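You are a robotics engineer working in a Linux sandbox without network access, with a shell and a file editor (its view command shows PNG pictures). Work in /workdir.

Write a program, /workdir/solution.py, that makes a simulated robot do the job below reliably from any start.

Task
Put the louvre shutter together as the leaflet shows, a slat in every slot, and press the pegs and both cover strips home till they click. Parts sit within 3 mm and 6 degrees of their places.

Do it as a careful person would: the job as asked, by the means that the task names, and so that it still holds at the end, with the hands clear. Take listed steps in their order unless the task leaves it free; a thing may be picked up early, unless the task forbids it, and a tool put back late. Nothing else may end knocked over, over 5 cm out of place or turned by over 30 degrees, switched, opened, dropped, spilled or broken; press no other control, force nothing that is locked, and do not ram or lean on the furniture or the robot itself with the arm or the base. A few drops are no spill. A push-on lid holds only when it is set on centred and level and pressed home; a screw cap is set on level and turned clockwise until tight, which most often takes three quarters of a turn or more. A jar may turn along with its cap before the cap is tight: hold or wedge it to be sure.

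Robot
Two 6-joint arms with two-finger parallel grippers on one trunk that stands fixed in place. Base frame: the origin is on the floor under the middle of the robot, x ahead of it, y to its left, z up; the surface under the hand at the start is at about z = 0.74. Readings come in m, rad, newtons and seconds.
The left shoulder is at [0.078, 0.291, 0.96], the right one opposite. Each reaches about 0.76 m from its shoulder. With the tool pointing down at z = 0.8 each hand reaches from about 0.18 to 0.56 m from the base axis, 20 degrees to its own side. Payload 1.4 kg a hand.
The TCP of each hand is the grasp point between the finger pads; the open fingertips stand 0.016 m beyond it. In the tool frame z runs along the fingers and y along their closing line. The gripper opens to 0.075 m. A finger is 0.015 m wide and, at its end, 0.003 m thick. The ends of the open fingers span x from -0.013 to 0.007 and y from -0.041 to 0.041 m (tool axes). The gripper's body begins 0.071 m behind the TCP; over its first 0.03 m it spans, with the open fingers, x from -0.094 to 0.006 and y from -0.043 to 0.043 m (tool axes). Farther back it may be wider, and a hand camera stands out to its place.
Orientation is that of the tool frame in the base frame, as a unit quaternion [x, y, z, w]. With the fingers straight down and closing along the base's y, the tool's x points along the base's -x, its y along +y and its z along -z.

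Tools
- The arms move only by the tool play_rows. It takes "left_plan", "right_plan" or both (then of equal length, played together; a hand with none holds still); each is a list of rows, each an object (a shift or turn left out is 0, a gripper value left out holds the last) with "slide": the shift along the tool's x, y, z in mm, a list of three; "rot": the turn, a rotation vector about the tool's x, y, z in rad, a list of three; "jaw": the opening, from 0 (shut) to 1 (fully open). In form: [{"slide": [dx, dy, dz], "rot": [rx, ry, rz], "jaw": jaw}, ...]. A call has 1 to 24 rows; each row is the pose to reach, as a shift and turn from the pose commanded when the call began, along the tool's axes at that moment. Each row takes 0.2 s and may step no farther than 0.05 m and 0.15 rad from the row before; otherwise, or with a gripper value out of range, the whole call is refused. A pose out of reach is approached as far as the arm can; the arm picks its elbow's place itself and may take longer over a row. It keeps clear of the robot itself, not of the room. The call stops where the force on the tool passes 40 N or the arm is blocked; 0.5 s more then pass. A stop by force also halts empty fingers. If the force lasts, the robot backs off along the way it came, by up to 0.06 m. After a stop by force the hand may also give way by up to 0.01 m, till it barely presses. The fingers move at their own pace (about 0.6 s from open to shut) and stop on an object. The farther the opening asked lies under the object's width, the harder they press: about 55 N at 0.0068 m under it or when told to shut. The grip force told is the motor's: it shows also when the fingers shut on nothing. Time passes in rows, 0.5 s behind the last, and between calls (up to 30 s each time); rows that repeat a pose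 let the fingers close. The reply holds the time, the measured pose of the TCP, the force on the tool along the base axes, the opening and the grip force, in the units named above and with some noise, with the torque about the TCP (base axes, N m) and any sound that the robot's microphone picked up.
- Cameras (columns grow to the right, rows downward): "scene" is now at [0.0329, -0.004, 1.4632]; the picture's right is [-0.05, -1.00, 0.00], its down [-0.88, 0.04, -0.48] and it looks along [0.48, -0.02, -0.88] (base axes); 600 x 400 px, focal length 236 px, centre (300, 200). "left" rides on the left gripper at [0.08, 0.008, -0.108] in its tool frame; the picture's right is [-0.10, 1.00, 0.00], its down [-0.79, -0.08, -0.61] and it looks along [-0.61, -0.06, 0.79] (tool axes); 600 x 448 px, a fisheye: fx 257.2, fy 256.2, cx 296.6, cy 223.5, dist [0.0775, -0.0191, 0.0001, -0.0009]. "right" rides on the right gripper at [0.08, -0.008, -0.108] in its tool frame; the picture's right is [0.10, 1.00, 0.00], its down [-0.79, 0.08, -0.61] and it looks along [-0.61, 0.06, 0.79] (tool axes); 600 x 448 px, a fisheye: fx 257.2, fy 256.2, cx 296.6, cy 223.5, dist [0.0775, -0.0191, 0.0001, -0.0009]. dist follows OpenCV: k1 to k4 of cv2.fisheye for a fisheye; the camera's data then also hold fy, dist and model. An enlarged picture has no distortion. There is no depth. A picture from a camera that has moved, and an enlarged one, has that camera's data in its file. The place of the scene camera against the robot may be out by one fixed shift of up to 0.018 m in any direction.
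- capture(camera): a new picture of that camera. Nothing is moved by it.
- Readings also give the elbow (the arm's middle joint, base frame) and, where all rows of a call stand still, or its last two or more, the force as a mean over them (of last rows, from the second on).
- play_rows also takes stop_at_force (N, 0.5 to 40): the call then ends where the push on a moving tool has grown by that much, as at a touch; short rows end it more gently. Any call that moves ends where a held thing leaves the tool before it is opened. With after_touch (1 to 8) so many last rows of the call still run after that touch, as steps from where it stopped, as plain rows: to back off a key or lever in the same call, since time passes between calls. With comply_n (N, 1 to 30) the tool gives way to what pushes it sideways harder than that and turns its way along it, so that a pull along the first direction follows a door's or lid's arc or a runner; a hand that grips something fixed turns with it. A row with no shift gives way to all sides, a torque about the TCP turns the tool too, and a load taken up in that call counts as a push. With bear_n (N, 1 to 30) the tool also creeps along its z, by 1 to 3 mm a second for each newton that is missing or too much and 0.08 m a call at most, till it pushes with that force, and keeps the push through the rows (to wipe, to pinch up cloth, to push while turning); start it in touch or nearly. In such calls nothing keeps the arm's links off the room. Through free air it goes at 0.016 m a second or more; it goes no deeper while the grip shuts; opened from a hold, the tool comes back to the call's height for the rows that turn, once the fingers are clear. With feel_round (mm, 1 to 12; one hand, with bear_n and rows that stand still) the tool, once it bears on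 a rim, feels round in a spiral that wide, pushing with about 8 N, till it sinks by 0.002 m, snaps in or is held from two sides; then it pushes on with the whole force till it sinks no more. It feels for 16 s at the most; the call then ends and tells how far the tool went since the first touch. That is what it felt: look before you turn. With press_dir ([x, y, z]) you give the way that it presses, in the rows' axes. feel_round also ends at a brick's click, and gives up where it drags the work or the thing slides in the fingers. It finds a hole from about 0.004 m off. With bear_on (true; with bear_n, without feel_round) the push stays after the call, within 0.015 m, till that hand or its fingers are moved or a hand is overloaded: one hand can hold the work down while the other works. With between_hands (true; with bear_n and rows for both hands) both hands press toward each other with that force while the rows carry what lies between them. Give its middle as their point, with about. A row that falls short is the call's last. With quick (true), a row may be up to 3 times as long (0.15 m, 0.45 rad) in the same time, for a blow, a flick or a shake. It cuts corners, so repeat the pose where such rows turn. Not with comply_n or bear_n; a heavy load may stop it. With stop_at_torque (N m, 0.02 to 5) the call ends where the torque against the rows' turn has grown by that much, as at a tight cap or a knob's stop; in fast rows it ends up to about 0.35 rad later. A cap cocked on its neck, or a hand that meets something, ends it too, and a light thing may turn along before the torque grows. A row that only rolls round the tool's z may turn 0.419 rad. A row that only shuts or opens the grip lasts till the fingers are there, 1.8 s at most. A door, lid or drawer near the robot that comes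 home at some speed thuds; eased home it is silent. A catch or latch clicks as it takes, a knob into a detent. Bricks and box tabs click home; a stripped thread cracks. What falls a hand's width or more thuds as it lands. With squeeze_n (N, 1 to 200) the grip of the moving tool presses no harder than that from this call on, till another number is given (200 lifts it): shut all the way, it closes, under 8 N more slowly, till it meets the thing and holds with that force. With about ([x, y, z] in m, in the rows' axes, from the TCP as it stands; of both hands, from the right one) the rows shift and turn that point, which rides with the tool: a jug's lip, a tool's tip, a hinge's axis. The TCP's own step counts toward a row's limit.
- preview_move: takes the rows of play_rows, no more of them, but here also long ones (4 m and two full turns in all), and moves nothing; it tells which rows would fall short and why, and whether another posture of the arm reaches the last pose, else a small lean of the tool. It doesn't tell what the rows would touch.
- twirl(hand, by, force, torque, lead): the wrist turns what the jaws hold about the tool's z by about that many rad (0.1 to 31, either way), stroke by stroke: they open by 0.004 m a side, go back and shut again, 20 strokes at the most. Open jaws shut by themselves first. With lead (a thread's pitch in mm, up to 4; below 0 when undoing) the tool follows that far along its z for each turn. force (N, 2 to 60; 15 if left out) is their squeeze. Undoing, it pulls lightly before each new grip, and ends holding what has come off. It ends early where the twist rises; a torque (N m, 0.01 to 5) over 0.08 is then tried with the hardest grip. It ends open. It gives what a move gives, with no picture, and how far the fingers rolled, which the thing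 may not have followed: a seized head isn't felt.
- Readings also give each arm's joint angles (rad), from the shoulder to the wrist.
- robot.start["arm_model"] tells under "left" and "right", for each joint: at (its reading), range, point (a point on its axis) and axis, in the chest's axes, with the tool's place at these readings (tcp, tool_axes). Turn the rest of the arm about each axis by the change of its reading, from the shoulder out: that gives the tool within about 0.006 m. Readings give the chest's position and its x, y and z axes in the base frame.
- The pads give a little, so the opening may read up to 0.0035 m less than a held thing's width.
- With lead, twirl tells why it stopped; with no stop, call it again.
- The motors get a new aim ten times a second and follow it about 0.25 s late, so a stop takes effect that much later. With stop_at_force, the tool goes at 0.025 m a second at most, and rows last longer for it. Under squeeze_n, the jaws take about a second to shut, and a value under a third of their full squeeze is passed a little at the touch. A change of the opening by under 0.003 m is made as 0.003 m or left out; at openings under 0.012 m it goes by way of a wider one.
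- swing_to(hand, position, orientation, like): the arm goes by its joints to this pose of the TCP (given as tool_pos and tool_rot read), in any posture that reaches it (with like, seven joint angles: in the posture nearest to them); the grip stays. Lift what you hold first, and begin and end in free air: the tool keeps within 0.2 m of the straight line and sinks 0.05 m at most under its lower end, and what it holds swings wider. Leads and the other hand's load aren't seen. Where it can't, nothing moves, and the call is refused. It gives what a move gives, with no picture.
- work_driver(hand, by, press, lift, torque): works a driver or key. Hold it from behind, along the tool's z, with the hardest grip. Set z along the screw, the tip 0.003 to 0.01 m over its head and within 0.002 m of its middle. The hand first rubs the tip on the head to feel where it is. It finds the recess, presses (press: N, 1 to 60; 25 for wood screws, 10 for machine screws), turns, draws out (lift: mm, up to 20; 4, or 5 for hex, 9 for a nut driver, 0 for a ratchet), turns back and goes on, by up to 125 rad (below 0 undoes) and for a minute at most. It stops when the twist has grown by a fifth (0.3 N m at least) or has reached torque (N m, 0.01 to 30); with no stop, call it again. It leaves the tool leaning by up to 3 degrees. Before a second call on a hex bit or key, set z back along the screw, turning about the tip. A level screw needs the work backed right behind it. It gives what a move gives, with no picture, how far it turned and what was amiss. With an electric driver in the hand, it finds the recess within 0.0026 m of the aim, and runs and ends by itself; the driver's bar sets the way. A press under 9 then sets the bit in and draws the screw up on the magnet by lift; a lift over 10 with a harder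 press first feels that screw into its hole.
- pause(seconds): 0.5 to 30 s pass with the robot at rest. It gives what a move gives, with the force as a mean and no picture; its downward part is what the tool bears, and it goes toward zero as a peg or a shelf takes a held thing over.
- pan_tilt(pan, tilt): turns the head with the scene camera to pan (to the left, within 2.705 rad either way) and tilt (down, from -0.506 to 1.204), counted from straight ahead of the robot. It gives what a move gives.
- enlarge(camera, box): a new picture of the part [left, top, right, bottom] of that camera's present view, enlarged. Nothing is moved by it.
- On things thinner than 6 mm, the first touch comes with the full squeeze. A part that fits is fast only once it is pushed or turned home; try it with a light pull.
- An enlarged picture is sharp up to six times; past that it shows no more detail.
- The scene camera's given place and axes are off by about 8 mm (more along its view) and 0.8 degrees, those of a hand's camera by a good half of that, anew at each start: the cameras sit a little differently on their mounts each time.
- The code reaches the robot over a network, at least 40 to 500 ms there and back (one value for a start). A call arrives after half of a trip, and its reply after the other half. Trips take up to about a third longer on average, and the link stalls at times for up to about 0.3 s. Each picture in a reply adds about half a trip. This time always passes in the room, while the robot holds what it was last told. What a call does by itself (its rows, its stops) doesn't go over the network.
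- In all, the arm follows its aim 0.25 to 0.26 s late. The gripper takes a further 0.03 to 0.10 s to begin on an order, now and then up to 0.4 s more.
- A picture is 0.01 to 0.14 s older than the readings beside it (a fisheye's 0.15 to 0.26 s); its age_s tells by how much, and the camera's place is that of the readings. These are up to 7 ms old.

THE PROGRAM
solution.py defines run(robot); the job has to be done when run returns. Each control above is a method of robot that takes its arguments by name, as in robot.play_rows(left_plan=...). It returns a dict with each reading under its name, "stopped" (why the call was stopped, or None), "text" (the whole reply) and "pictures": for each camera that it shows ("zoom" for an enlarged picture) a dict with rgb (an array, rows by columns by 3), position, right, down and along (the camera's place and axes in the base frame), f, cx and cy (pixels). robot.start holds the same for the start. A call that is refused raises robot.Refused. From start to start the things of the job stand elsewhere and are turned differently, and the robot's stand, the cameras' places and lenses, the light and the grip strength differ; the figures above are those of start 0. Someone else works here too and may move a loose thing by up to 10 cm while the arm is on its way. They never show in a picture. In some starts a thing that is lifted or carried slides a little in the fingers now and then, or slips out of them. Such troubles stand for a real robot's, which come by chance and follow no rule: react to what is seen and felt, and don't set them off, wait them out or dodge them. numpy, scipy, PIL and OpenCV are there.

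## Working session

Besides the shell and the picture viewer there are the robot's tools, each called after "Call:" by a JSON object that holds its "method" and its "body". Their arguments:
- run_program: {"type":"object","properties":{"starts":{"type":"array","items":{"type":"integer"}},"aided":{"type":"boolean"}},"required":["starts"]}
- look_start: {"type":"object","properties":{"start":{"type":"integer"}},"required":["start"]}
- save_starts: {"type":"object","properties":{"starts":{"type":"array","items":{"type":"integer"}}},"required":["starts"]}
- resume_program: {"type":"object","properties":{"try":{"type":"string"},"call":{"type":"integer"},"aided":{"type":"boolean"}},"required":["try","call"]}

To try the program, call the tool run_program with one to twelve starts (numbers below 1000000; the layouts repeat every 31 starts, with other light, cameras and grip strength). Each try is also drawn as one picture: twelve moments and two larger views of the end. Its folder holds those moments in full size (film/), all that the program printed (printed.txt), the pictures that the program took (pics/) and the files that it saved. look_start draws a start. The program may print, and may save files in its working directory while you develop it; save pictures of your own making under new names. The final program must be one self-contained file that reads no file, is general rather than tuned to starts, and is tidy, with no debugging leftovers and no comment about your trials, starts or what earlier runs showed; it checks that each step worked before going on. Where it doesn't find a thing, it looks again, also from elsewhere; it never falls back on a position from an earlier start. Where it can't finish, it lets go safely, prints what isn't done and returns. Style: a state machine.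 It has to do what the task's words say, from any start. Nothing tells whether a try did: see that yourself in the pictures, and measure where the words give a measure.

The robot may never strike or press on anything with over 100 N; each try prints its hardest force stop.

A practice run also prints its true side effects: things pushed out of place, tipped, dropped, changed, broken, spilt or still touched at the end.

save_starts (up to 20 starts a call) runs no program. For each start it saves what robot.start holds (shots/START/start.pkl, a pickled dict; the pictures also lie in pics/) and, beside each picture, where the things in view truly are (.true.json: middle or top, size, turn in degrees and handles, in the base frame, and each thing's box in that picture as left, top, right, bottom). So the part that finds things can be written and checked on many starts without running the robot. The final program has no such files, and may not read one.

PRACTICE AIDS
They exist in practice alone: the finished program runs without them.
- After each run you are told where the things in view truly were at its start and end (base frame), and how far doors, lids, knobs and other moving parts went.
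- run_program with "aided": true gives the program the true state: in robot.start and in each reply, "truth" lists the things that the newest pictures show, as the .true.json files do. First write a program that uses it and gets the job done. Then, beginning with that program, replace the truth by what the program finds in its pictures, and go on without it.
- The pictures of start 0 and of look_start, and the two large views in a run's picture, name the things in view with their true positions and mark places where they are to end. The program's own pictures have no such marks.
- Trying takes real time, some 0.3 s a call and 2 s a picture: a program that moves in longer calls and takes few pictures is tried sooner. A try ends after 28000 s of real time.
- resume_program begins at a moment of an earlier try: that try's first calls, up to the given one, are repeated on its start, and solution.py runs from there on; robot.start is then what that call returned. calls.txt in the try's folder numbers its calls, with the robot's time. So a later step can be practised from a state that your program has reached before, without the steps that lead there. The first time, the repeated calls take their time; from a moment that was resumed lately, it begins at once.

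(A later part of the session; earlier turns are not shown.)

```bash
cd /workdir && cat src/i_work.py
```

```text
# ---------------------------------------------------------------- the hands' skills

HOVER = 0.07
PRESS = (10, 16, 21, 25, 29)
STUCK = {'peg': 11 * MM, 'slat': 30 * MM, 'strip': 4.5 * MM}  # standing out farther, a part has missed its way
SUNK = -4.5 * MM  # fingers that go deeper than this have not met the part
SLID, SWUNG = np.array([2.5, 0, 1, 0, 25, 0]) * MM, np.array([4, 0, 3, 0, 150, 0]) * MM


class Worker:
    """Takes, carries and presses parts, looking with the hand's camera before each fine move."""

    def __init__(self, cell, planner):
        self.cell, self.kit, self.planner = cell, cell.kit, planner

    def travel(self, hand, goal, jaw=None):
        hand.go(self.planner.route(hand, goal), jaw=jaw, hold=2)

    def hover(self, hand, T, jaw=None):
        self.travel(hand, raised(hand.arm.joints_for(T), HOVER), jaw)

    def park(self, hand):
        if np.abs(hand.arm.q - hand.rest).max() > 0.1:
            self.travel(hand, hand.rest)

    def withdraw(self, hand):
        """Takes a hand out of close quarters by the way it came."""
        way_out, hand.way_out = hand.way_out, None
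        if way_out:
            hand.relax()
            hand.line(*way_out, free=False, hold=2)

    def look(self, hand, parts, around=None):
        """Tells for each part whether the hand's camera sees it where it is believed to be."""
        view = self.cell.hand_view(hand, around)
        SEEN.clear()  #dbg
        seen = self.cell.see_all(view, parts)
        print(NCALL[0], hand.name[0], 'look', *SEEN)  #dbg
        return seen

    def confirm(self, hand, part):
        """Makes sure that a part is where it is believed to be; if that is unclear, its neighbours vouch for it."""
        seen = self.look(hand, self.neighbours(part))
        if seen[part] is False or True not in seen.values():
            self.kit.lose(part)
            raise Setback(f'the {part.name} is not where it was expected')

    def check_frame(self, seen):
        verdicts = [verdict for part, verdict in seen.items() if part.seat and part.bulky]
        if verdicts.count(True) <= verdicts.count(False):
            raise Setback('the frame is not where it was')

    def check_grip(self, hand):
        if not hand.holds():
            raise Setback(f'the {hand.held.name} is not in the fingers')

    def find_held(self, hand, view, landmarks=()):
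        """Looks at a part that may have slid in the fingers; if that does not explain the picture, it has swung."""
        part = hand.held
        self.check_grip(hand)
        SEEN.clear()  #dbg
        if part.name != 'peg' or self.cell.fit(view, part).score < 0.85:
            hand.doubt_grip(SLID)
        fit = self.cell.fit(view, part)
        if fit.score < 0.75:
            self.cell.fit_wider(view, fit, lambda: hand.doubt_grip(SWUNG))
        seen = self.cell.see_all(view, [part, *landmarks])
        print(NCALL[0], hand.name[0], 'look held' if view.camera is hand.camera else 'look SCENE', *SEEN)  #dbg
        return seen

    def calibrate(self, hand):
        """Finds the errors of an arm and its camera from a first look at the bars."""
        self.cell.find_fingers(hand)
        bars = [bar for bar in self.kit.bars if bar.known()]
        for y in (0.1, 0.2, 0.0):
            self.travel(hand, hand.arm.joints_for(tool_down(0, (0.42, y * hand.side, 0.88))))
            view = self.cell.hand_view(hand)
            fits = sorted((self.cell.fit(view, bar) for bar in bars), key=lambda fit: -fit.score * fit.count ** 0.5)
            SEEN.clear()  #dbg
            seen = [self.cell.see(view, fit.body, 0.6) for fit in fits if fit.count > 30]
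            print(NCALL[0], 'calibrate', *SEEN)  #dbg
            hand.calibrated = seen.count(True) > 1
            if hand.calibrated:
                return
        raise Setback(f'the {hand.name} camera does not find the bars')

    def neighbours(self, part):
        """The part and those next to it, to steady the belief before the part itself is looked at."""
        if part.seat:
            return [bar for bar in self.landmarks(part.seat) if bar is not part] + [part]
        mates = [p for p in self.kit.carried_by(part.parent) if part.parent and p is not part]
        mates.sort(key=lambda p: norm((p.world() - part.world())[:3, 3]))
        return [part.parent] * (part.parent is self.kit.holder) + [part] + mates[:2]

    def landmarks(self, seat):
        """What shows where a seat is."""
        return sorted((part for part in self.kit.bars if part.seat), key=lambda part: part is not seat.host)

    @staticmethod
    def surroundings(part, margin):
        """Points round a peg, for an enlarged picture; larger parts need none."""
        if part.name == 'peg':
            return apply(part.world(), block(part.shape.half + margin * np.array([1, 1, 0.3])))
        return None

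    def grasp(self, move):
        hand, part, grasp = move.hand, move.part, move.grasp

        def goal(out):
            return part.world() @ grasp.taken @ shift(z=-out)

        clear = (31 if part.bulky else 17) * MM
        self.hover(hand, goal(clear), grasp.opening)
        self.confirm(hand, part)
        for _ in range(3):
            hand.line(goal(clear + 7 * MM), goal(clear), hold=2)
            if self.look(hand, [part], self.surroundings(part, 22 * MM))[part] is False:
                self.confirm(hand, part)
            hand.way_out = [goal(clear)]
            hand.line(goal(clear - 2 * MM), goal(0), pace=6 * MM, force=-1.2 * EZ * part.astray, free=False)
            miss = twist(goal(0), hand.tool())
            say(hand, 'at grasp', mm(miss))  #dbg
            if norm(miss[:3]) < 5 * MM:
                break
            part.doubt(on_plane(2 * MM, 0.01))
        else:
            raise Setback(f'the fingers do not get round the {part.name}')
        hand.grip(SHUT)
        part.origin = part.parent, part.T @ grasp.turn
        part.put(hand.arm, inv(grasp.held @ from_twist(miss * (1, 0, 1, 0, 1, 0))), np.zeros(6))
        hand.held, hand.way_out = part, None
        hand.doubt_grip(np.array([1.2, 0.3, 0.8 + 10 * abs(grasp.roll), 8, 15, 5]) * MM * (1 + part.astray))

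    def fetch(self, move):
        hand, part = move.hand, move.part
        self.grasp(move)
        if not part.seat:
            hand.line(shift(z=26 * MM) @ hand.tool(), pace=7 * MM)
        self.check_grip(hand)
        if part.name == 'strip':
            self.look(hand, [part])

    def release(self, hand, parent, T, sigma):
        """Lets the held part go, believing it at a pose, and draws the fingers back."""
        part, opening = hand.held, hand.span() + (7 if hand.held.name == 'slat' else 12) * MM
        hand.relax()
        part.place(parent, T, sigma)
        hand.held = hand.way_out = None
        hand.grip(opening)
        hand.line(hand.tool() @ shift(z=-(36 if part.bulky else 20) * MM), free=False, hold=2)

    def lay(self, hand, target):
        """Lays the held part down on the bench."""
        part = hand.held

        def goal(up):
            return shift(z=up) @ target @ inv(part.T)

        self.hover(hand, goal(20 * MM))
        self.find_held(hand, self.cell.hand_view(hand))
        hand.line(goal(15 * MM), goal(6 * MM))
        hand.line(goal(0), pace=4 * MM, force=-(1.5 + part.weight) * EZ, free=False)
        say(hand, 'laid', mm(twist(goal(0), hand.tool())))  #dbg
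        moved = part.world() @ inv(target)
        T = flat(*part.world()[:2, 3], target[2, 3], yaw_of(moved)) @ pose(target[:3, :3])
        self.release(hand, None, T, np.zeros(6))
        part.shoved(SHOVED)
        self.confirm(hand, part)

    def draw(self, move):
        """Slides the rack along by one of its slats."""
        hand, slat, rack = move.hand, move.part, self.kit.rack
        way, lift = (move.target - slat.world())[:3, 3], shift(z=3 * MM)
        self.grasp(move)
        start = hand.tool()
        try:
            self.check_grip(hand)
            hand.line(lift @ start, shift(*way) @ lift @ start, pace=8 * MM, force=1.5 * unit(way), free=False, hold=2)
        finally:
            moved = unit(way) * (unit(way) @ (hand.tool() - start)[:3, 3])
            say(hand, 'drawn', mm(way), mm((hand.tool() - start)[:3, 3]))  #dbg
            self.kit.drawn -= moved[0]
            rack.place(None, shift(*moved) @ rack.world(), SHOVED)
            self.release(hand, rack, rack.world() @ slat.origin[1], Kit.IN_RACK)
        if True not in self.look(hand, self.neighbours(slat)).values():
            raise Setback('the slat rack is not where it was drawn')

    def square(self, move):
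        """Slides a stile along by one of its pegs, pushing ever harder till it lies level with the other."""
        hand, seat, first = move.hand, move.seat, self.kit.stiles[0]
        self.grasp(move)
        self.check_grip(hand)
        start, way = hand.tool(), first.world()[:3, 0] * self.kit.racking() * (1 if seat.host is first else -1)
        for force in np.arange(0, 5, 0.3):
            if (hand.tool() - start)[:3, 3] @ unit(way) < norm(way) - 0.5 * MM:
                hand.push(shift(*way) @ start, force * unit(way))
                say(hand, 'squaring', round(force, 1), mm(way), mm((hand.tool() - start)[:3, 3]))  #dbg
        self.release(hand, seat.host, self.kit.seat_pose(seat) @ seat.turn, Kit.IN_HOLDER)
        self.kit.shove(1.5)
        self.look(hand, self.landmarks(seat))

    def rake(self, move):
        """Draws a bar nearer with the back of a finger that lies on its far edge."""
        hand, bar = move.hand, move.part
        way = (move.target - bar.world())[:3, 3]

        def goal(up):
            return shift(z=up) @ bar.world() @ move.grasp.taken

        self.hover(hand, goal(20 * MM), SHUT)
        self.confirm(hand, bar)
        hand.line(goal(22 * MM), goal(12 * MM))
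        hand.way_out = [goal(25 * MM)]
        hand.line(goal(0), pace=4 * MM, force=-2.5 * EZ, free=False)
        say(hand, 'on the edge', mm((hand.tool() - goal(0))[:3, 3]))  #dbg
        hand.line(shift(*way) @ goal(0), pace=6 * MM, force=(1 + bar.weight) * unit(way) - 2.5 * EZ, free=False)
        say(hand, 'raked', mm(way), mm((hand.tool() - goal(0))[:3, 3]))  #dbg
        moved = unit(way) * (unit(way) @ (hand.tool() - goal(0))[:3, 3])
        bar.place(None, shift(*moved) @ bar.world(), on_plane(8 * MM, 0.08))
        hand.way_out = [shift(z=25 * MM) @ hand.tool()]
        self.withdraw(hand)
        self.confirm(hand, bar)

    def touch(self, hand, part, local, landmarks):
        """Sets the shut fingers on a part."""
        def goal(out):
            return part.world() @ local @ shift(z=-out)

        self.hover(hand, goal(12 * MM), SHUT)
        self.check_frame(self.look(hand, landmarks))
        hand.line(goal(14 * MM), goal(6 * MM))
        hand.way_out = [goal(22 * MM)]
        hand.line(goal(4 * MM), goal(-3 * MM), pace=4 * MM, free=False)

    def brace(self, hand, seat, bulks):
        """Holds the first stile down with a hand's fingertips, if the other arm leaves room for it."""
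        cost, local = self.planner.bracing(hand, seat, self.kit.layout(self.cell.other(hand).held), bulks)
        print('brace', round(cost, 1), mm(local[:3, 3]))  #dbg
        if np.isfinite(cost):
            self.touch(hand, seat.host, local, self.landmarks(seat))
            hand.push(hand.tool(), -22 * EZ)
            say(hand, 'braced', mm(twist(seat.host.world() @ local, hand.tool())))  #dbg
            seat.host.doubt(on_plane(1.5 * MM, 0.008))
        return bool(np.isfinite(cost))

    def tamp(self, move, forces):
        """Presses on a part with the fingertips, ever harder till it snaps or is home.

        Tells how far it stands out, by the light pushes, as the fingertips give under hard ones.
        Where they slip off a slat, the picture has to tell.
        """
        hand, seat, part, local, snaps = move.hand, move.seat, move.part, move.grasp.taken, self.cell.snaps
        self.touch(hand, part, local, self.landmarks(seat) + [part])
        home, way = self.kit.seat_pose(seat) @ seat.turn @ local, seat.direction()
        proud = np.inf

        def miss():
            return apply(hand.tool(), FINGERTIP * EZ) - apply(home, FINGERTIP * EZ)

        for force in forces:
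            hand.push(shift(*(3 * MM + miss() @ way) * way) @ home, force * way)
            say(hand, 'tamped', force, mm(-miss() @ way), mm(twist(home, hand.tool())))  #dbg
            proud = min(proud, -miss() @ way) if force < 26 else proud
            if (self.cell.snaps > snaps or norm(np.cross(miss(), way)) > 9 * MM
                    or (force > 15 and proud > STUCK[seat.name]) or (seat.name == 'slat' and proud < MM)):
                break
        seat.snaps += self.cell.snaps - snaps
        self.withdraw(hand)
        self.settle(seat, 0 if seat.snaps else proud)
        self.kit.shove(0.6)
        seen = self.look(hand, self.landmarks(seat) + [part])[part]
        print('   to go', mm(self.kit.to_go(seat, part)))  #dbg
        return self.kit.to_go(seat, part) if proud < SUNK and seen and seat.name == 'slat' else proud

    def settle(self, seat, proud):
        """Believes a part in its seat, about that far out."""
        if seat.part.astray:
            seat.part.astray, seat.turn = False, np.eye(4)
        sigma = np.abs(seat.outside(2 * MM + max(proud, 0) / 2)[:3, 3]) + 0.6 * MM
        T = self.kit.seat_pose(seat) @ seat.outside(max(proud, 0)) @ seat.turn
        seat.part.place(seat.host, T, np.r_[sigma, 0.005, 0.005, 0.012])


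Knack = collections.namedtuple('Knack', 'bite light firm short rock')
KNACKS = {'rail': Knack(6 * MM, 4, 6, 0.0, (0, 0.025, 0.012)),
          'stile': Knack(6 * MM, 5, 7, 0.0, (0.025, 0, 0.004)),
          'peg': Knack(8 * MM, 0, 4, 4 * MM, (0, 0, 0)),
          'slat': Knack(10 * MM, 0, 3, 0.7 * MM, (0, 0, 0)),
          'strip': Knack(5.5 * MM, 4, 5, 3 * MM, (0.02, 0, 0.008))}


class Fitting:
    """Brings the part that a hand holds into a seat.

    Its knack tells how deep it is once it has surely entered, the pushes (N) for entering and for
    going on, how far short of home the fingers may leave it, and how to rock it when it sticks.
    `bias` is how far aside the part is meant to go, and `drift` how far aside the arm is seen to trail.
    """
    PROBES = np.array([0, 0, 0, 1.8, -1.8, 3.5, -3.5]) * MM

    def __init__(self, worker, move):
        self.worker, self.kit, self.cell = worker, worker.kit, worker.cell
        self.hand, self.seat, self.part = move.hand, move.seat, move.part
        self.knack, self.eyes = KNACKS[self.part.name], [self.hand]
        self.bias, self.drift = np.zeros((2, 3))
        self.level = self.part in self.kit.bars
        self.bearing = (1 + self.part.weight) * self.level
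        ends = self.part.grasps.turns
        off = inv(self.kit.seat_pose(self.seat)) @ (self.part.world() if self.part.seat else move.target)
        self.seat.turn = ends[(ends * off).sum((1, 2)).argmax()]

    def run(self):
        if self.part.seat:
            self.brace()
            self.send_home()
            return self.let_go()
        self.arrive()
        self.brace()
        for attempt, probe in enumerate(self.PROBES):
            self.line_up(probe, low=(3.5 if attempt % 2 else 2.3) * MM)
            if self.enter() and self.send_home():
                return self.let_go()
            self.back_off(second_opinion=attempt > 0)
        raise Setback(f'the {self.part.name} does not enter its seat')

    def goal(self, out, rock=0):
        """The tool's pose with the part that far out; a slight lean is let be, as mending it stirs up friction."""
        part, seat = self.part, self.seat
        T = shift(*self.bias - self.drift) @ self.kit.seat_pose(seat, bool(part.seat)) @ seat.outside(out) @ seat.turn
        most = np.array([0.012, 0.01, min(0.25 * MM / part.shape.half[0], 0.012)]) * (0.4 if part.seat else 1)
        lean, foot = np.clip(twist(T, part.world())[3:], -most, most), shift(z=-part.shape.half[2])
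        return T @ foot @ turn(*lean + rock * np.array(self.knack.rock)) @ inv(foot) @ inv(part.T)

    def to_go(self):
        return self.kit.to_go(self.seat, self.part)

    def across(self, vector):
        way = self.seat.direction()
        return (vector - way * (vector @ way)) * (1, 1, not self.level)

    def miss(self):
        """How far the part is beside the line along which it is meant to go."""
        return self.across((self.hand.tool() - self.goal(0))[:3, 3] - self.drift)

    def aim_off(self, share):
        self.drift = np.clip(self.drift + share * self.miss(), -4 * MM, 4 * MM)

    def landmarks(self):
        return [bar for bar in self.worker.landmarks(self.seat) if bar is not self.part]

    def look(self):
        for eye in self.eyes:
            self.worker.look(eye, [self.part] + self.landmarks(), self.worker.surroundings(self.part, 35 * MM))

    def viewpoint(self, T):
        """The tool pose nearest to T, across the stiles, where the held part's near end shows before the bench."""
        hand, part, across = self.hand, self.part, self.seat.host.world()[:3, 1]
        box = block(part.shape.half)
        end = apply(part.T, box[box[:, 0] * part.T[0, 0] > 0])
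        wood = [(p.shape, U) for p, U in self.kit.layout(part).items() if {'slat'} != {p.name, part.name} <= PALE]
        for aside in sorted(np.arange(-60, 61, 5) * MM, key=abs):
            U = shift(*aside * across) @ T
            eye = apply(U, hand.mount[:3, 3])
            rays = unit(apply(U, end) - eye)
            if (leeway(hand.arm.rough_joints(U)) > 0.1
                    and all(np.isinf(first_hit(eye, rays, shape, W, 6 * MM)).all() for shape, W in wood)):
                return U
        return T

    def arrive(self, second_opinion=False):
        """Looks at the part and its seat from a little above it, on request with the scene camera as well."""
        hand, seat, worker = self.hand, self.seat, self.worker
        q = raised(hand.arm.joints_for(shift(z=25 * MM * self.level) @ self.goal(seat.depth + 8 * MM)), HOVER)
        if self.part.name in ('slat', 'strip'):
            q = hand.arm.joints_for(self.viewpoint(hand.arm.pose_at(q)))
        worker.travel(hand, q)
        worker.check_frame(worker.find_held(hand, self.cell.hand_view(hand), self.landmarks()))
        if second_opinion:
            view = self.cell.scene_view(apply(self.part.world(), block(self.part.shape.half + 30 * MM)))
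            worker.find_held(hand, view, self.landmarks())

    def brace(self):
        hand, other = self.hand, self.cell.other(self.hand)
        if self.level:
            bulks = [hand.bulk(T) for T in (None, self.goal(self.seat.depth), self.goal(0))]
            self.eyes += [other] * self.worker.brace(other, self.seat, bulks)
            if not self.part.seat:
                hand.line(shift(z=8 * MM) @ self.goal(self.seat.depth + 11 * MM))

    def line_up(self, probe, low):
        """Brings the part before the mouth; a slat comes in a little low, where its slot's floor guides it."""
        hand, slat = self.hand, self.part.name == 'slat'
        ready = self.seat.depth + (6 * MM + low if slat else 4 * MM)
        self.bias = probe * unit(self.across(hand.tool()[:3, 0])) * (not self.level) - low * unit(self.across(EZ)) * slat
        for _ in range(4):
            hand.line(self.goal(ready + 7 * MM), self.goal(ready), pace=7 * MM, free=not self.level, hold=2)
            self.aim_off(0.4)
            self.look()
            say(hand, 'ready', mm(np.r_[self.miss() @ hand.tool()[:3, :3], self.drift @ hand.tool()[:3, :3]]))  #dbg
            if norm(self.miss()) < (1.8 if slat else 1.3) * MM:
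                break
        hand.way_out = [self.goal(ready), shift(z=25 * MM) @ self.goal(ready)]

    def slide(self, until, most, stuck=False):
        """Slides the part on; where it sticks, rocks it and pushes harder, up to a limit.

        Bars slide on the bench, which brings them to the height of their mates.
        """
        hand, way = self.hand, self.seat.direction()
        stiffness, force, stride = 1 / (hand.give(way) ** 2 @ STIFFNESS), 0.3 * self.bearing, 15 * MM
        for _ in range(14):
            before = self.to_go()
            if before < until + MM:
                return True
            aim, rocked = max(before - stride, until - MM), stuck or not any(self.knack.rock)
            rocks = (1, -1, 1, -1, 0) if stuck and any(self.knack.rock) else (0,)
            hand.line(self.goal(before - MM), *(self.goal(aim, rock) for rock in rocks),
                      force=force * way - self.bearing * EZ, pace=4 * MM, free=False)
            after = self.to_go()
            say(hand, 'slide', round(force, 1), len(rocks), mm(after), mm(twist(self.goal(after), hand.tool())))  #dbg
            stuck = before - after < max(0.4 * (before - aim), 0.7 * MM)
            if stuck and rocked and force >= most:
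                break
            force = np.clip(force + max(0.6 * stiffness * (after - aim), 1.2 * stuck), 0, most)
            stride = MM if stuck else np.clip(2 * (before - after), 3 * MM, 15 * MM if force < most or not most else 4 * MM)
        return self.to_go() < until + MM

    def enter(self):
        """Tells whether the part goes in; rocking may have walked the fingers down a strip that does not."""
        inside = self.seat.depth - self.knack.bite
        if not self.slide(max(inside - 2 * MM, 3 * MM), self.knack.light) or self.level:
            self.kit.shove()
            if self.part.name == 'strip':
                self.hand.doubt_grip(np.array([1.5, 0, 3, 0, 30, 0]) * MM)
            self.look()
        if self.to_go() < inside:
            self.seat.fill(self.part)
        return self.to_go() < inside

    def feel_top(self):
        """A peg that has missed its hole stands on the stile, which tells how far it reaches out of the fingers."""
        part, way, beyond = self.part, self.seat.direction(), self.seat.depth - self.to_go()
        H = np.r_[way, np.cross(part.world()[:3, 3], way)] @ (part.jacobian() - self.seat.host.jacobian())
        self.cell.belief.update(H[None] / (1.5 * MM), [-beyond / (1.5 * MM)])

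    def back_off(self, second_opinion):
        """A peg or strip that has missed stays where it came down, which tells how to aim the next time."""
        self.worker.check_grip(self.hand)
        if self.seat.name in ('peg', 'strip'):
            print('   miss', mm(self.miss()), mm(self.to_go()))  #dbg
            self.aim_off(0.5)
        if self.seat.name == 'peg' and not self.part.seat:
            self.feel_top()
        if self.part.seat:
            self.seat.vacate()
        self.hand.line(self.goal(self.seat.depth + 8 * MM), pace=6 * MM, free=False)
        self.kit.shove(0.5)
        if self.level or (self.part.name == 'peg' and not second_opinion):
            self.hand.doubt_grip(SLID / 2)
        else:
            self.arrive(second_opinion)

    def send_home(self):
        """Pushes the part as far as the fingers can take it; beside a rail they cannot follow a slat."""
        hand, seat, way, snaps = self.hand, self.seat, self.seat.direction(), self.cell.snaps
        short = max(self.knack.short, self.part.grasps.short, 21 * MM * (seat is self.kit.slat_seats[-1]))
        self.bias = self.bias / 4
        self.slide(short, self.knack.firm)
        if self.level:
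            self.square_up()
        for force in PRESS[:4] if seat.name == 'peg' and not self.part.astray else ():
            if self.cell.snaps == snaps and (force < 20 or self.to_go() < STUCK['peg']):
                hand.push(self.goal(max(self.to_go() - 3 * MM, 0)), force * way)
                say(hand, 'pressed', force, mm(self.to_go()), mm(twist(self.goal(0), hand.tool())))  #dbg
        seat.snaps += self.cell.snaps - snaps
        return seat.snaps or self.to_go() < {'slat': min(short + 10 * MM, 31 * MM), 'peg': 19.5 * MM}.get(seat.name, 1)

    def square_up(self):
        """The first stile gives way a little under the push, so the joint is looked at and mended."""
        for _ in range(4):
            self.hand.line(self.goal(self.to_go()), force=-self.bearing * EZ, pace=4 * MM, free=False, hold=2)
            self.kit.shove()
            self.look()
            say(self.hand, 'square', mm(self.to_go()), mm(self.kit.skew(self.seat, self.part)))  #dbg
            if self.to_go() < MM and self.kit.skew(self.seat, self.part) < 0.005:
                return
            self.slide(-0.5 * MM, self.knack.firm, stuck=True)

    def let_go(self):
        hand, seat, part, worker = self.hand, self.seat, self.part, self.worker
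        left = self.to_go()
        if len(self.eyes) > 1:
            hand.relax()
            worker.withdraw(self.eyes[1])
        worker.release(hand, seat.host, part.world(), SHOVED)
        worker.settle(seat, left)
        self.kit.shove(0.6)
        seen = [worker.look(eye, self.landmarks() + [part])[part] for eye in self.eyes]
        print('   seated', part.name, mm(left), mm(twist(seat.host.world() @ seat.local @ seat.turn, part.world())))  #dbg
        if False in seen and True not in seen and not seat.snaps:
            self.kit.lose(part)
            raise Setback(f'the {part.name} is not seen in its seat')
```

```bash
cd /workdir && cat src/h_plan.py
```

```text
# ---------------------------------------------------------------- planning

TRUNK = [(shift(0.03, 0, 0.818), np.array([0.14, 0.38, 0.048]))] + [
    (shift(0.06, 0.3 * side, 0.9), np.array([0.065, 0.065, 0.05])) for side in (-1, 1)]
LOW_THINGS = TABLE + 50 * MM
FRAME_BOX = shift(y=-STILE_Y - 15 * MM), np.array([160, 118, 16]) * MM
UNFINISHED = 100
LYING = {'peg': turn(y=np.pi / 2), 'slat': turn(x=np.pi / 2)}
SHUT, ALL_ROUND = 0.0, np.arange(16) * np.pi / 8


def lattice(xs, ys, yaws):
    return np.array([flat(x, y, BAR_Z, yaw) for x, y, yaw in itertools.product(xs, ys, yaws)])


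def spread(poses, points):
    """Points (P, 3) placed by many poses (N, 4, 4)."""
    return points @ poses[:, :3, :3].transpose(0, 2, 1) + poses[:, None, :3, 3]


def raised(q, rise, fold=0.0):
    """Joint angles with the upper arm swung back, the elbow folded, and the tool's lean kept."""
    higher = q + rise * np.array([0, -1, fold, 1 - fold, 0, 0])
    return np.clip(higher, np.minimum(q, JOINT_MIN + 0.08), np.maximum(q, JOINT_MAX - 0.08))


# A hand takes a part with a grasp, and uses a skill to bring it to a target pose, which may be that of a seat.
Move = collections.namedtuple('Move', 'cost skill hand part grasp target seat', defaults=[None])


def dearer(move, cost):
    return move._replace(cost=move.cost + cost)


def cheapest(moves):
    return min((move for move in moves if move and np.isfinite(move.cost)), key=lambda move: move.cost, default=None)


class Planner:
    """Rates poses by the room that the joints and the hand have there, and chooses moves by that.

    A layout maps parts to their poses. The margin is room that is asked for beyond the usual.
    """

    def __init__(self, cell, bench):
        self.cell, self.kit, self.bench, self.margin = cell, cell.kit, bench, 0.0
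        self.buffers = lattice(np.arange(bench.front + 0.02, 0.62, 0.025), np.arange(-0.5, 0.2, 0.025),
                               np.arange(24) * np.pi / 12)

    def leniently(self, plan, *arguments, margins=(0, -4 * MM, -8 * MM)):
        """What a planning method finds with the widest of some margins."""
        for self.margin in margins:
            found = plan(*arguments)
            if found:
                break
        print('MARGIN', mm(self.margin), bool(found)) if self.margin != margins[0] else None  #dbg
        self.margin = 0.0
        return found

    def gaps(self, points, layout, avoid=None):
        """How far points are from everything on and round the bench, and from some spheres."""
        at, z = cells(points), points[..., 2]
        gap = np.minimum(np.hypot(self.bench.to_low[at], np.maximum(z - LOW_THINGS, 0)), self.bench.to_tall[at])
        gap = np.minimum(gap, z - TABLE)
        for T, half in TRUNK + [(T, part.shape.half) for part, T in layout.items()]:
            gap = np.minimum(gap, box_distance(points, T, half))
        if avoid is not None:
            gap = np.minimum(gap, (norm(points[..., None, :] - avoid[0]) - avoid[1]).min(-1))
        return gap

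    def clearance(self, hand, T, q, opening, layout, touched=(), avoid=None):
        """The least gap round an arm at N poses; its fingers may be at the touched parts, and on what bears a stray."""
        centres, radii = hand.spheres(T, q, opening)
        body = radii > 2 * MM
        centres[:, ~body, 2] += 3 * MM * any(part.astray for part in touched)
        gap = self.gaps(centres, {part: U for part, U in layout.items() if part not in touched}, avoid)
        gap -= radii + self.margin * body
        for part in set(touched) & set(layout):
            gap[:, body] = np.minimum(gap[:, body], box_distance(centres[:, body], layout[part], part.shape.half)
                                      - radii[body] + 4 * MM)
        return gap.min(-1)

    def route(self, hand, goal):
        """The lowest way through joint angles to a goal that keeps clear of everything."""
        start, layout, part = hand.arm.q, self.kit.layout(hand.held), hand.held
        avoid, best = self.cell.other(hand).bulk(), []
        for rise, fold in ((0, 0), (0.15, 0), (0.3, 0.3), (0.5, 0.6), (0.7, 1.2)):
            stops = [raised(start, rise, fold), raised(goal, rise, fold), goal][0 if rise else 2:]
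            q = np.vstack([np.linspace(a, b, 12) for a, b in zip([start] + stops, stops)])
            T = np.array([hand.arm.pose_at(angles) for angles in q])
            gap = self.clearance(hand, T, q, hand.width, layout, avoid=avoid)
            if part:
                gap = np.minimum(gap, self.gaps(spread(T @ part.T, part.shape.hull()), layout, avoid).min(-1))
            ends = np.minimum(norm(T[:, :3, 3] - T[0, :3, 3]) / 4 + min(gap[0], 0),
                              norm(T[:, :3, 3] - T[-1, :3, 3]) / 4 + min(gap[-1], 0))
            best.append(((gap - np.minimum(ends, 28 * MM)).min(), stops))
            if best[-1][0] >= 0:
                break
        print('route', np.round([b[0] for b in best], 3)) if best[-1][0] < 0 else None  #dbg
        return max(best, key=lambda route: route[0])[1]

    def rate(self, hand, T, away, least, layout=None, opening=SHUT, **more):
        """The cost of tool poses (..., 4, 4), each with a second pose that the tool also has to reach."""
        q, least = hand.arm.rough_joints(T), least + 4 * self.margin
        room = np.minimum(leeway(q), leeway(hand.arm.rough_joints(away)) + 0.03)
        cost = np.where(room > least, 0.15 / np.maximum(room, least), np.inf)
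        fine = np.isfinite(cost)
        if layout is not None and fine.any():
            gap = self.clearance(hand, T[fine], q[fine], np.broadcast_to(opening, fine.shape)[fine], layout, **more)
            cost[fine] += np.where(gap > 0, 3 * MM / (np.abs(gap) + 2 * MM), np.inf)
        return cost

    def taking(self, hand, part, T, layout=None):
        """Costs (..., turns, grasps) of taking a part at poses (..., 4, 4)."""
        grasps = part.grasps
        tools = T[..., None, None, :, :] @ grasps.turns[:, None] @ grasps.taken
        return grasps.cost + self.rate(hand, tools, shift(z=30 * MM) @ tools, 0.1, layout, grasps.opening,
                                       touched=[part])

    def placing(self, hand, part, T, seat=None, layout=None, held=None):
        """Costs (..., turns, grasps) of bringing a part to poses (..., 4, 4) on the bench or in a seat."""
        grasps, free = part.grasps, seat is None or not seat.depth
        held = grasps.held if held is None else held
        tools = (T if free else T @ seat.outside(grasps.short))[..., None, None, :, :] @ grasps.turns[:, None] @ held
        away = shift(z=30 * MM) @ T if free else T @ seat.outside(seat.depth + 10 * MM)
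        away = away[..., None, None, :, :] @ grasps.turns[:, None] @ held
        touched = [] if part.bulky else [p for p in layout or () if p.seat]
        opening = 2 * part.shape.half[np.abs(held[:, :3, 1]).argmax(1)] + 12 * MM
        cost = self.rate(hand, tools, away, 0.11 if free else 0.13, layout, opening, touched=touched + [part])
        if seat in self.kit.frame_seats[1:3]:
            ready = seat.local @ seat.outside(seat.depth) @ grasps.turns[:, None] @ held
            cost += 1.5 * (1 - hand.would_see(ready, seat.mouths))
        return cost

    def transfer(self, part, layout, target, seat=None):
        """The best move of a part to a pose, if there is one."""
        rest, moves = {p: T for p, T in layout.items() if p is not part}, []
        if part in self.kit.bars and self.crowding(part, target, seat, rest):
            return None
        for hand in self.cell.hands:
            first = self.taking(hand, part, layout[part], layout)
            if np.isinf(first).all():
                continue
            last = self.placing(hand, part, target, seat, rest)
            costs = first + last.min(0)
            grasp, end = part.grasps.pick(costs), part.grasps.turns[last[:, costs.min(0).argmin()].argmin()]
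            move = Move(costs.min(), 'insert' if seat and seat.depth else 'lay', hand, part, grasp, target @ end, seat)
            if seat in self.kit.frame_seats[1:] and np.isfinite(move.cost):
                bulks = [hand.bulk(target @ seat.outside(out) @ end @ grasp.held) for out in (0, seat.depth)]
                move = dearer(move, min(self.bracing(self.cell.other(hand), seat, rest, bulks)[0], 4) - 1)
            moves.append(move)
        return cheapest(moves)

    def going_on(self, hand, layout, site, seat):
        """The move that brings a held part to a seat just as it is held, if there is one."""
        part, target = hand.held, site @ self.kit.planned(seat)
        costs = self.placing(hand, part, target, seat, layout, inv(part.T)[None])[:, 0]
        return cheapest([Move(costs.min(), 'insert', hand, part, None, target @ part.grasps.turns[costs.argmin()], seat)])

    def fingering(self, hand, T, spots, costs, layout, avoid=None, watched=None, yaws=ALL_ROUND):
        """The cost and the pose of shut fingers on the best of some spots (N, 4, 4) of a part at pose T."""
        leans = np.array([0, -0.25, -0.5, -0.65, 0.2])
        local = spots[:, None, None] @ [[turn(z=yaw) @ tip_grasp(0, 0, pitch) for pitch in leans] for yaw in yaws]
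        cost = self.rate(hand, T @ local, shift(z=30 * MM) @ T @ local, 0.11, layout,
                         touched=[part for part in layout if part.seat], avoid=avoid)
        cost += costs[:, None, None] + 3 * leans ** 2
        if watched is not None:
            cost += 0.6 * (1 - hand.would_see(local, watched))
        return cost.min(), local.reshape(-1, 4, 4)[cost.argmin()]

    def bracing(self, hand, seat, layout, bulks):
        """Where a hand can hold the first stile down while the other, with those bulks, fills a seat."""
        xs = np.array([-115, -85, -55, -25, 0, 25, 55, 85, 115]) * MM
        toward = np.sign(seat.local[0, 3])
        xs = xs[xs * toward > -60 * MM]
        avoid = np.vstack([bulk[0] for bulk in bulks]), np.concatenate([bulk[1] for bulk in bulks])
        return self.fingering(hand, layout[seat.host], np.array([shift(x, 5 * MM, 16 * MM) for x in xs]),
                              (6 if toward else 12) * np.abs(xs - 0.05 * toward), layout, avoid, seat.mouths)

    def tamping(self, part, x):
        """The move in which shut fingers press on a part, at some place along it."""
        spot, moves = shift(x, 0, part.shape.half[2]), []
        for hand in self.cell.hands:
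            cost, local = self.fingering(hand, part.world(), spot[None], np.zeros(1), self.kit.layout(),
                                         yaws=(0, np.pi) if part.name == 'slat' else ALL_ROUND)
            moves.append(Move(cost, 'tamp', hand, part, Grasp(None, local, None, SHUT, 0), None, part.seat))
        return cheapest(moves)

    def squaring(self):
        """The move in which a hand takes a stile by one of its pegs, to slide it along."""
        layout, moves = self.kit.layout(), []
        for hand, seat in itertools.product(self.cell.hands, self.kit.peg_seats):
            if seat.part:
                costs = self.taking(hand, seat.part, layout[seat.part], layout)
                moves.append(Move(costs.min(), 'square', hand, seat.part, seat.part.grasps.pick(costs), None, seat))
        return cheapest(moves)

    def crowding(self, part, target, seat, layout):
        """The loose bars that lie where a bar is to go, or in its way there."""
        poses = [target, target @ seat.outside(seat.depth + 8 * MM)] if seat else [target]
        points = spread(np.array(poses), part.shape.rim())
        return [p for p in self.kit.bars if p in layout and not p.seat
                and box_distance(points, layout[p], p.shape.half).min() < 8 * MM]

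    def floor_room(self, points, layout):
        """How far flat things, given as points (N, P, 3), are from all else and from the bench's edge."""
        gap = self.bench.room[cells(points)].min(-1)
        for part, T in layout.items():
            near = gap > 0
            gap[near] = np.minimum(gap[near], box_distance(points[near], T, part.shape.half).min(-1))
        return gap

    def set_aside(self, part, layout, site, far):
        """The best move of a bar to a free spot from which it can later be brought to its seat."""
        seat = next(seat for seat in self.kit.frame_seats if part in self.kit.suiting(seat) and not seat.part)
        rest = {p: T for p, T in layout.items() if p is not part}
        points = spread(self.buffers, part.shape.rim())
        room = np.min([self.floor_room(points, rest), self.lane_room(points, far),
                       box_distance(points, site @ FRAME_BOX[0], FRAME_BOX[1]).min(-1)], 0)
        spots, room = self.buffers[room > 14 * MM], room[room > 14 * MM]
        if seat is self.kit.frame_seats[-1] and all(rail.seat for rail in self.kit.rails):
            on_rails = [site @ shift(0, y * MM, 32 * MM) for y in (-55, -80, -105)]
            spots, room = np.concatenate([spots, on_rails]), np.r_[room, [14 * MM] * 3]
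        there = onward = np.inf
        for hand in self.cell.hands:
            first = self.taking(hand, part, layout[part], layout).min(0)
            last = self.placing(hand, part, site @ seat.local, seat).min(0)
            there = np.minimum(there, self.spot_costs(hand, part, spots, part.grasps.held, first))
            onward = np.minimum(onward, self.spot_costs(hand, part, spots, part.grasps.taken, last + part.grasps.cost))
        cost, moves = there + np.minimum(onward, 12) + 0.015 / room, []
        for k in np.argsort(cost)[:8]:
            move = self.transfer(part, layout, spots[k]) if np.isfinite(cost[k]) else None
            moves.append(move and dearer(move, min(onward[k], 12) + 0.015 / room[k]))
        return cheapest(moves)

    def spot_costs(self, hand, part, spots, tools, costs):
        """For many spots, the cost of the best of the few cheapest grasps, by reach alone."""
        few = np.argsort(costs + np.abs(part.grasps.roll))[:60]
        poses = spots[:, None, None] @ part.grasps.turns[:, None] @ tools[few]
        return (self.rate(hand, poses, shift(z=30 * MM) @ poses, 0.13) + costs[few]).min((1, 2))

    def delivery(self, layout, site, seat, parts=None):
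        target = site @ self.kit.planned(seat)
        return cheapest([self.transfer(part, layout, target, seat) for part in parts or self.kit.suiting(seat)
                         if part in layout and not part.seat])

    def laying_back(self, hand):
        """The pose, where it came from or near there, at which a hand can lay down what it holds."""
        part, (stand, T) = hand.held, hand.held.origin
        origin, layout = stand.world() @ T if stand else T, self.kit.layout(part)
        if part not in self.kit.bars:
            return origin
        spots = np.concatenate([[origin], self.buffers])
        spots = spots[self.floor_room(spread(spots, part.shape.rim()), layout) > 6 * MM]
        moved = norm((spots - origin)[:, :2].reshape(-1, 8) * np.tile((0.1, 0.1, 0, 1), 2))
        near = np.argsort(moved)[:500]
        costs = self.placing(hand, part, spots[near], None, layout, inv(part.T)[None])[..., 0] + 20 * moved[near, None]
        if not np.isfinite(costs).any():
            return origin
        spot, end = np.unravel_index(costs.argmin(), costs.shape)
        return spots[near[spot]] @ part.grasps.turns[end]

    def is_far(self, bar, T):
        """Whether no hand can take a bar without rolling it far over."""
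        easy = np.abs(bar.grasps.roll) < 0.3
        return min((self.taking(hand, bar, T) - bar.grasps.cost)[:, easy].min() for hand in self.cell.hands) > 1.35

    def far_bars(self, layout):
        """The loose bars that are far, with their poses turned so that y points away from the robot."""
        return {bar: layout[bar] @ turn(z=np.pi * (layout[bar][0, 1] < 0)) for bar in self.kit.bars
                if bar in layout and not bar.seat and self.is_far(bar, layout[bar])}

    def lane_room(self, points, far):
        """How far flat things, given as points (N, P, 3), are from the lanes along which far bars are drawn in."""
        return np.min([np.ones(len(points))] + [
            box_distance(points, T @ shift(y=-0.06), bar.shape.half + (0, 0.06, 0)).min(-1) for bar, T in far.items()], 0)

    def raking(self, bar, T, layout, slant):
        """The move in which the back of a finger draws a far bar toward the robot, as far as there is room."""
        stops = np.array([T @ shift(slant * way, -way) for way in np.arange(12) * 10 * MM])
        room = self.floor_room(spread(stops, bar.shape.rim()), {p: U for p, U in layout.items() if p is not bar})
        room[0], near = 1, next((k for k, U in enumerate(stops) if not self.is_far(bar, U)), len(stops))
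        stops = stops[np.minimum.accumulate(room) > 16 * MM][:near + 4]
        ways = np.array(list(itertools.product((0.55, 0.7, 0.85, 1.0, 1.1), (0, -0.2, 0.2), (0, np.pi))))
        local = np.array([shift(0, 18 * MM, 16 * MM) @ turn(x=roll) @ shift(y=4 * MM) @ turn(z=flip) @ DOWN
                          @ turn(y=pitch) for roll, pitch, flip in ways])
        moves = []
        for hand in self.cell.hands:
            costs = 2 * ways[:, 0] + 3 * ways[:, 1] ** 2 + np.maximum.accumulate([
                self.rate(hand, U @ local, shift(z=30 * MM) @ U @ local, 0.1, {**layout, bar: U}, touched=[bar])
                for U in stops])
            for k in range(3, len(stops)):
                grasp = Grasp(None, inv(layout[bar]) @ T @ local[costs[k].argmin()], None, SHUT, 0)
                moves.append(Move(costs[k].min() + 0.4 * (near + 3 - k) + abs(slant), 'rake', hand, bar, grasp,
                                  stops[k] @ inv(T) @ layout[bar]))
        return cheapest(moves)

    def step_forward(self, layout, site, seat):
        """Far bars are drawn in as soon as may be, as the frame could come to lie in their way."""
        rakes = [self.raking(bar, T, layout, slant) for bar, T in self.far_bars(layout).items()
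                 for slant in (0, -0.25, 0.25)]
        return cheapest(rakes) or self.delivery(layout, site, seat)

    def bar_move(self, layout, site, seat):
        """The move that fills a seat of the frame, or else one that clears the way or brings a bar nearer."""
        move = self.step_forward(layout, site, seat)
        if move and (move.cost < 6 or not move.seat):
            return move
        loose, far = [part for part in self.kit.bars if part in layout and not part.seat], self.far_bars(layout)
        wanted = [part for part in loose if part in self.kit.suiting(seat)]
        crowd = self.crowding(self.kit.suiting(seat)[0], site @ seat.local, seat, layout)
        rims = {part: apply(layout[part], part.shape.rim()) for part in loose if part not in wanted + list(far)}
        in_lanes = [part for part, rim in rims.items() if self.lane_room(rim[None], far) < 10 * MM]
        inside = [part for part, rim in rims.items()
                  if box_distance(rim, site @ FRAME_BOX[0], FRAME_BOX[1]).min() < 10 * MM]
        groups = [wanted] if move else [[p for p in crowd if [p] != wanted], wanted, in_lanes or inside, loose]
        for group, progress in zip(groups, (not move, False, True, False)):
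            options = []
            for option in filter(None, (self.set_aside(part, layout, site, far) for part in group)):
                after = self.step_forward({**layout, option.part: option.target}, site, seat)
                if (after and (not move or option.cost + 1 < move.cost)) or progress:
                    options.append(option)
            if options:
                return cheapest(options)
        return move

    def drawing(self, layout, slats):
        """Slides the rack nearer if the last of its slats is out of reach, and back once that is needless."""
        T = layout[self.kit.rack]
        way = -T[:3, 1] * np.sign(T[0, 1])

        def reach(distance):
            return min(self.taking(hand, slats[-1], shift(*distance * way) @ layout[slats[-1]]).min()
                       for hand in self.cell.hands)

        if reach(0) > 1.65:
            distance = next((d for d in np.arange(25, 200, 10) * MM if reach(d - 10 * MM) < 1.1), 0)
        else:
            distance = -self.kit.drawn * (self.kit.drawn > 25 * MM and reach(-self.kit.drawn) < 1.3)
        moves = []
        for hand, slat in itertools.product(self.cell.hands, slats if distance else ()):
            target = shift(*distance * way) @ layout[slat]
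            costs = self.taking(hand, slat, layout[slat], layout) + self.taking(hand, slat, target)
            moves.append(Move(costs.min(), 'draw', hand, slat, slat.grasps.pick(costs), target))
        return cheapest(moves)

    def slat_move(self, layout, site, seat):
        """The slats are taken from the rack's far end, so that the near ones are left to slide it by."""
        slats = sorted(set(self.kit.carried_by(self.kit.rack)) & set(layout), key=lambda slat: layout[slat][0, 3])
        moves = (self.delivery(layout, site, seat, [slat]) for slat in reversed(slats))
        return slats and self.drawing(layout, slats) or next(filter(None, moves), None)

    def stray_move(self, part, layout, site, seat):
        """The move that brings a part that has gone astray to a seat, or else to where it lies better."""
        move = self.delivery(layout, site, seat, [part])
        if move or part.name == 'strip':
            return move
        rest, lying = {p: T for p, T in layout.items() if p is not part}, LYING[part.name]
        spots = self.buffers[::5] @ shift(z=TABLE + part.shape.half[1] - BAR_Z) @ lying
        spots = spots[self.floor_room(spread(spots, block(part.shape.half)), rest) > 30 * MM]
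        there = onward = np.inf
        for hand in self.cell.hands:
            first = self.taking(hand, part, layout[part], layout).min(0)
            last = self.placing(hand, part, site @ self.kit.planned(seat), seat, rest).min(0)
            level = part.grasps.turns[(lying @ part.grasps.turns)[:, 2, :3] @ part.grasps.held[-1, :3, 2] < -0.8]
            tools = spots[:, None, None] @ level[:, None] @ part.grasps.held
            reach = self.rate(hand, tools, shift(z=30 * MM) @ tools, 0.13).min(1)
            there, onward = np.minimum(there, (reach + first).min(1)), np.minimum(onward, (reach + last).min(1))
        for k in np.argsort(there + onward)[:12]:
            if np.isfinite(there + onward)[k] and self.delivery({**rest, part: spots[k]}, site, seat, [part]):
                move = move or self.transfer(part, layout, spots[k])
        return move

    def next_move(self, layout, site, seat):
        """What has gone astray is taken first, as it may lie in the way."""
        moves = (self.stray_move(part, layout, site, seat) for part in self.kit.suiting(seat)
                 if part.astray and part in layout)
        choose = {'stile': self.bar_move, 'rail': self.bar_move, 'slat': self.slat_move}.get(seat.name, self.delivery)
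        return next(filter(None, moves), None) or choose(layout, site, seat)

    def lookout(self, point, height, hands):
        """The move that lets one of some hands look at a point from above."""
        moves = []
        for hand in hands:
            cost, local = self.fingering(hand, shift(*point), shift(z=height)[None], np.zeros(1), self.kit.layout())
            moves.append(Move(cost, 'look', hand, None, None, shift(*point) @ local))
        return cheapest(moves)

    def rehearse(self, layout, site):
        """The cost of building the shutter at a site."""
        layout, cost = dict(layout), 0.0
        seats = [seat for seat in self.kit.seats if seat not in self.kit.slat_seats[1:-1]]
        for _ in range(len(seats) + 8):
            choose = self.bar_move if seats and seats[0] in self.kit.frame_seats else self.delivery
            move = seats and choose(layout, site, seats[0])
            if not move:
                break
            layout[move.part], cost = move.target, cost + move.cost + 0.5
            if move.seat:
                seats.pop(0).fill(move.part)
        for seat in self.kit.seats:
            if seat.part:
                seat.vacate()
        return cost + (UNFINISHED + 5 * len(seats) if seats else 0)

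    def site_costs(self, sites, layout):
        """By reach alone, the cost of the outermost seats of each kind at many sites."""
        total = np.zeros(len(sites))
        for number in (16, 8, 18, 17, 4, 5, 6, 7, 0, 1, 2, 3):
            seat, fine = self.kit.seats[number], np.isfinite(total)
            part, cost = self.kit.suiting(seat)[0], np.full(fine.sum(), np.inf)
            for hand in self.cell.hands:
                first = part.grasps.cost
                if part not in self.kit.bars:
                    first = np.min([self.taking(hand, p, layout[p]).min(0) for p in self.kit.suiting(seat)], 0)
                few = np.isfinite(first) & ((part.grasps.roll == 0) | (part not in self.kit.bars))
                if few.any():
                    last = self.placing(hand, part, sites[fine] @ self.kit.planned(seat), seat,
                                        held=part.grasps.held[few])
                    cost = np.minimum(cost, (last + first[few]).min((1, 2)))
            total[fine] += cost
        return total

    def best_site(self, layout, step):
        """The cost and the pose of the first stile at which the whole shutter is easiest to build."""
        sites = lattice(np.arange(self.bench.front + 0.09, 0.6, step), np.arange(-0.3, 0.2, step),
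                        np.arange(0, 2 * np.pi, 11 * step)) @ shift(y=STILE_Y)
        area = np.array([(x, y, 0) for x in np.linspace(-155, 155, 12) for y in np.linspace(-200, 18, 9)]) * MM
        room = self.floor_room(spread(sites, area), {p: T for p, T in layout.items() if p not in self.kit.bars})
        sites, room = sites[room > 10 * MM], room[room > 10 * MM]
        cost, tried = self.site_costs(sites, layout) + 0.03 / room, [(np.inf, None)]
        while np.isfinite(cost).any() and (len(tried) < 6 or (len(tried) < 10 and min(tried)[0] > UNFINISHED)):
            k = cost.argmin()
            tried.append((cost[k] + self.rehearse(layout, sites[k]), k))
            print('site', np.round((sites[k] @ shift(y=-STILE_Y))[:2, 3], 3), round(np.degrees(yaw_of(sites[k]))), round(room[k], 3), round(cost[k], 1), round(tried[-1][0], 1))  #dbg
            cost[norm((sites - sites[k]).reshape(-1, 16) * np.tile((0.1, 0.1, 0, 1), 4)) < 3 * step] = np.inf
        return min(tried)[0], sites[min(tried)[1]]

    def choose_site(self):
        """The site, if there is one, and on a crowded bench the move that makes room by shifting the peg holder."""
        layout, holder = self.kit.layout(), self.kit.holder
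        plans = [(*self.best_site(layout, 16 * MM), None)]
        stock = [holder] + self.kit.carried_by(holder)
        rest = {p: T for p, T in layout.items() if p not in stock}
        for way in np.array([(0, 0), (0, -35), (-25, -25), (-35, 0)])[:1 if holder.origin else None] * MM:
            moved = {p: shift(*way) @ layout[p] for p in stock}
            move = self.transfer(holder, {**rest, holder: layout[holder]}, moved[holder]) if way.any() else None
            free = move and self.floor_room(apply(moved[holder], holder.shape.rim())[None], rest) > 8 * MM
            if min(plan[0] for plan in plans) > 0.7 * UNFINISHED and (free or not way.any()):
                cost, site = self.best_site({**rest, **moved}, 10 * MM)
                plans.append((cost + 8 * way.any(), site, move))
        cost, site, move = min(plans, key=lambda plan: plan[0])
        print('SITE', [round(plan[0]) for plan in plans])  #dbg
        return (site, move) if cost < UNFINISHED or (np.isfinite(cost) and self.margin < 0) else None
```

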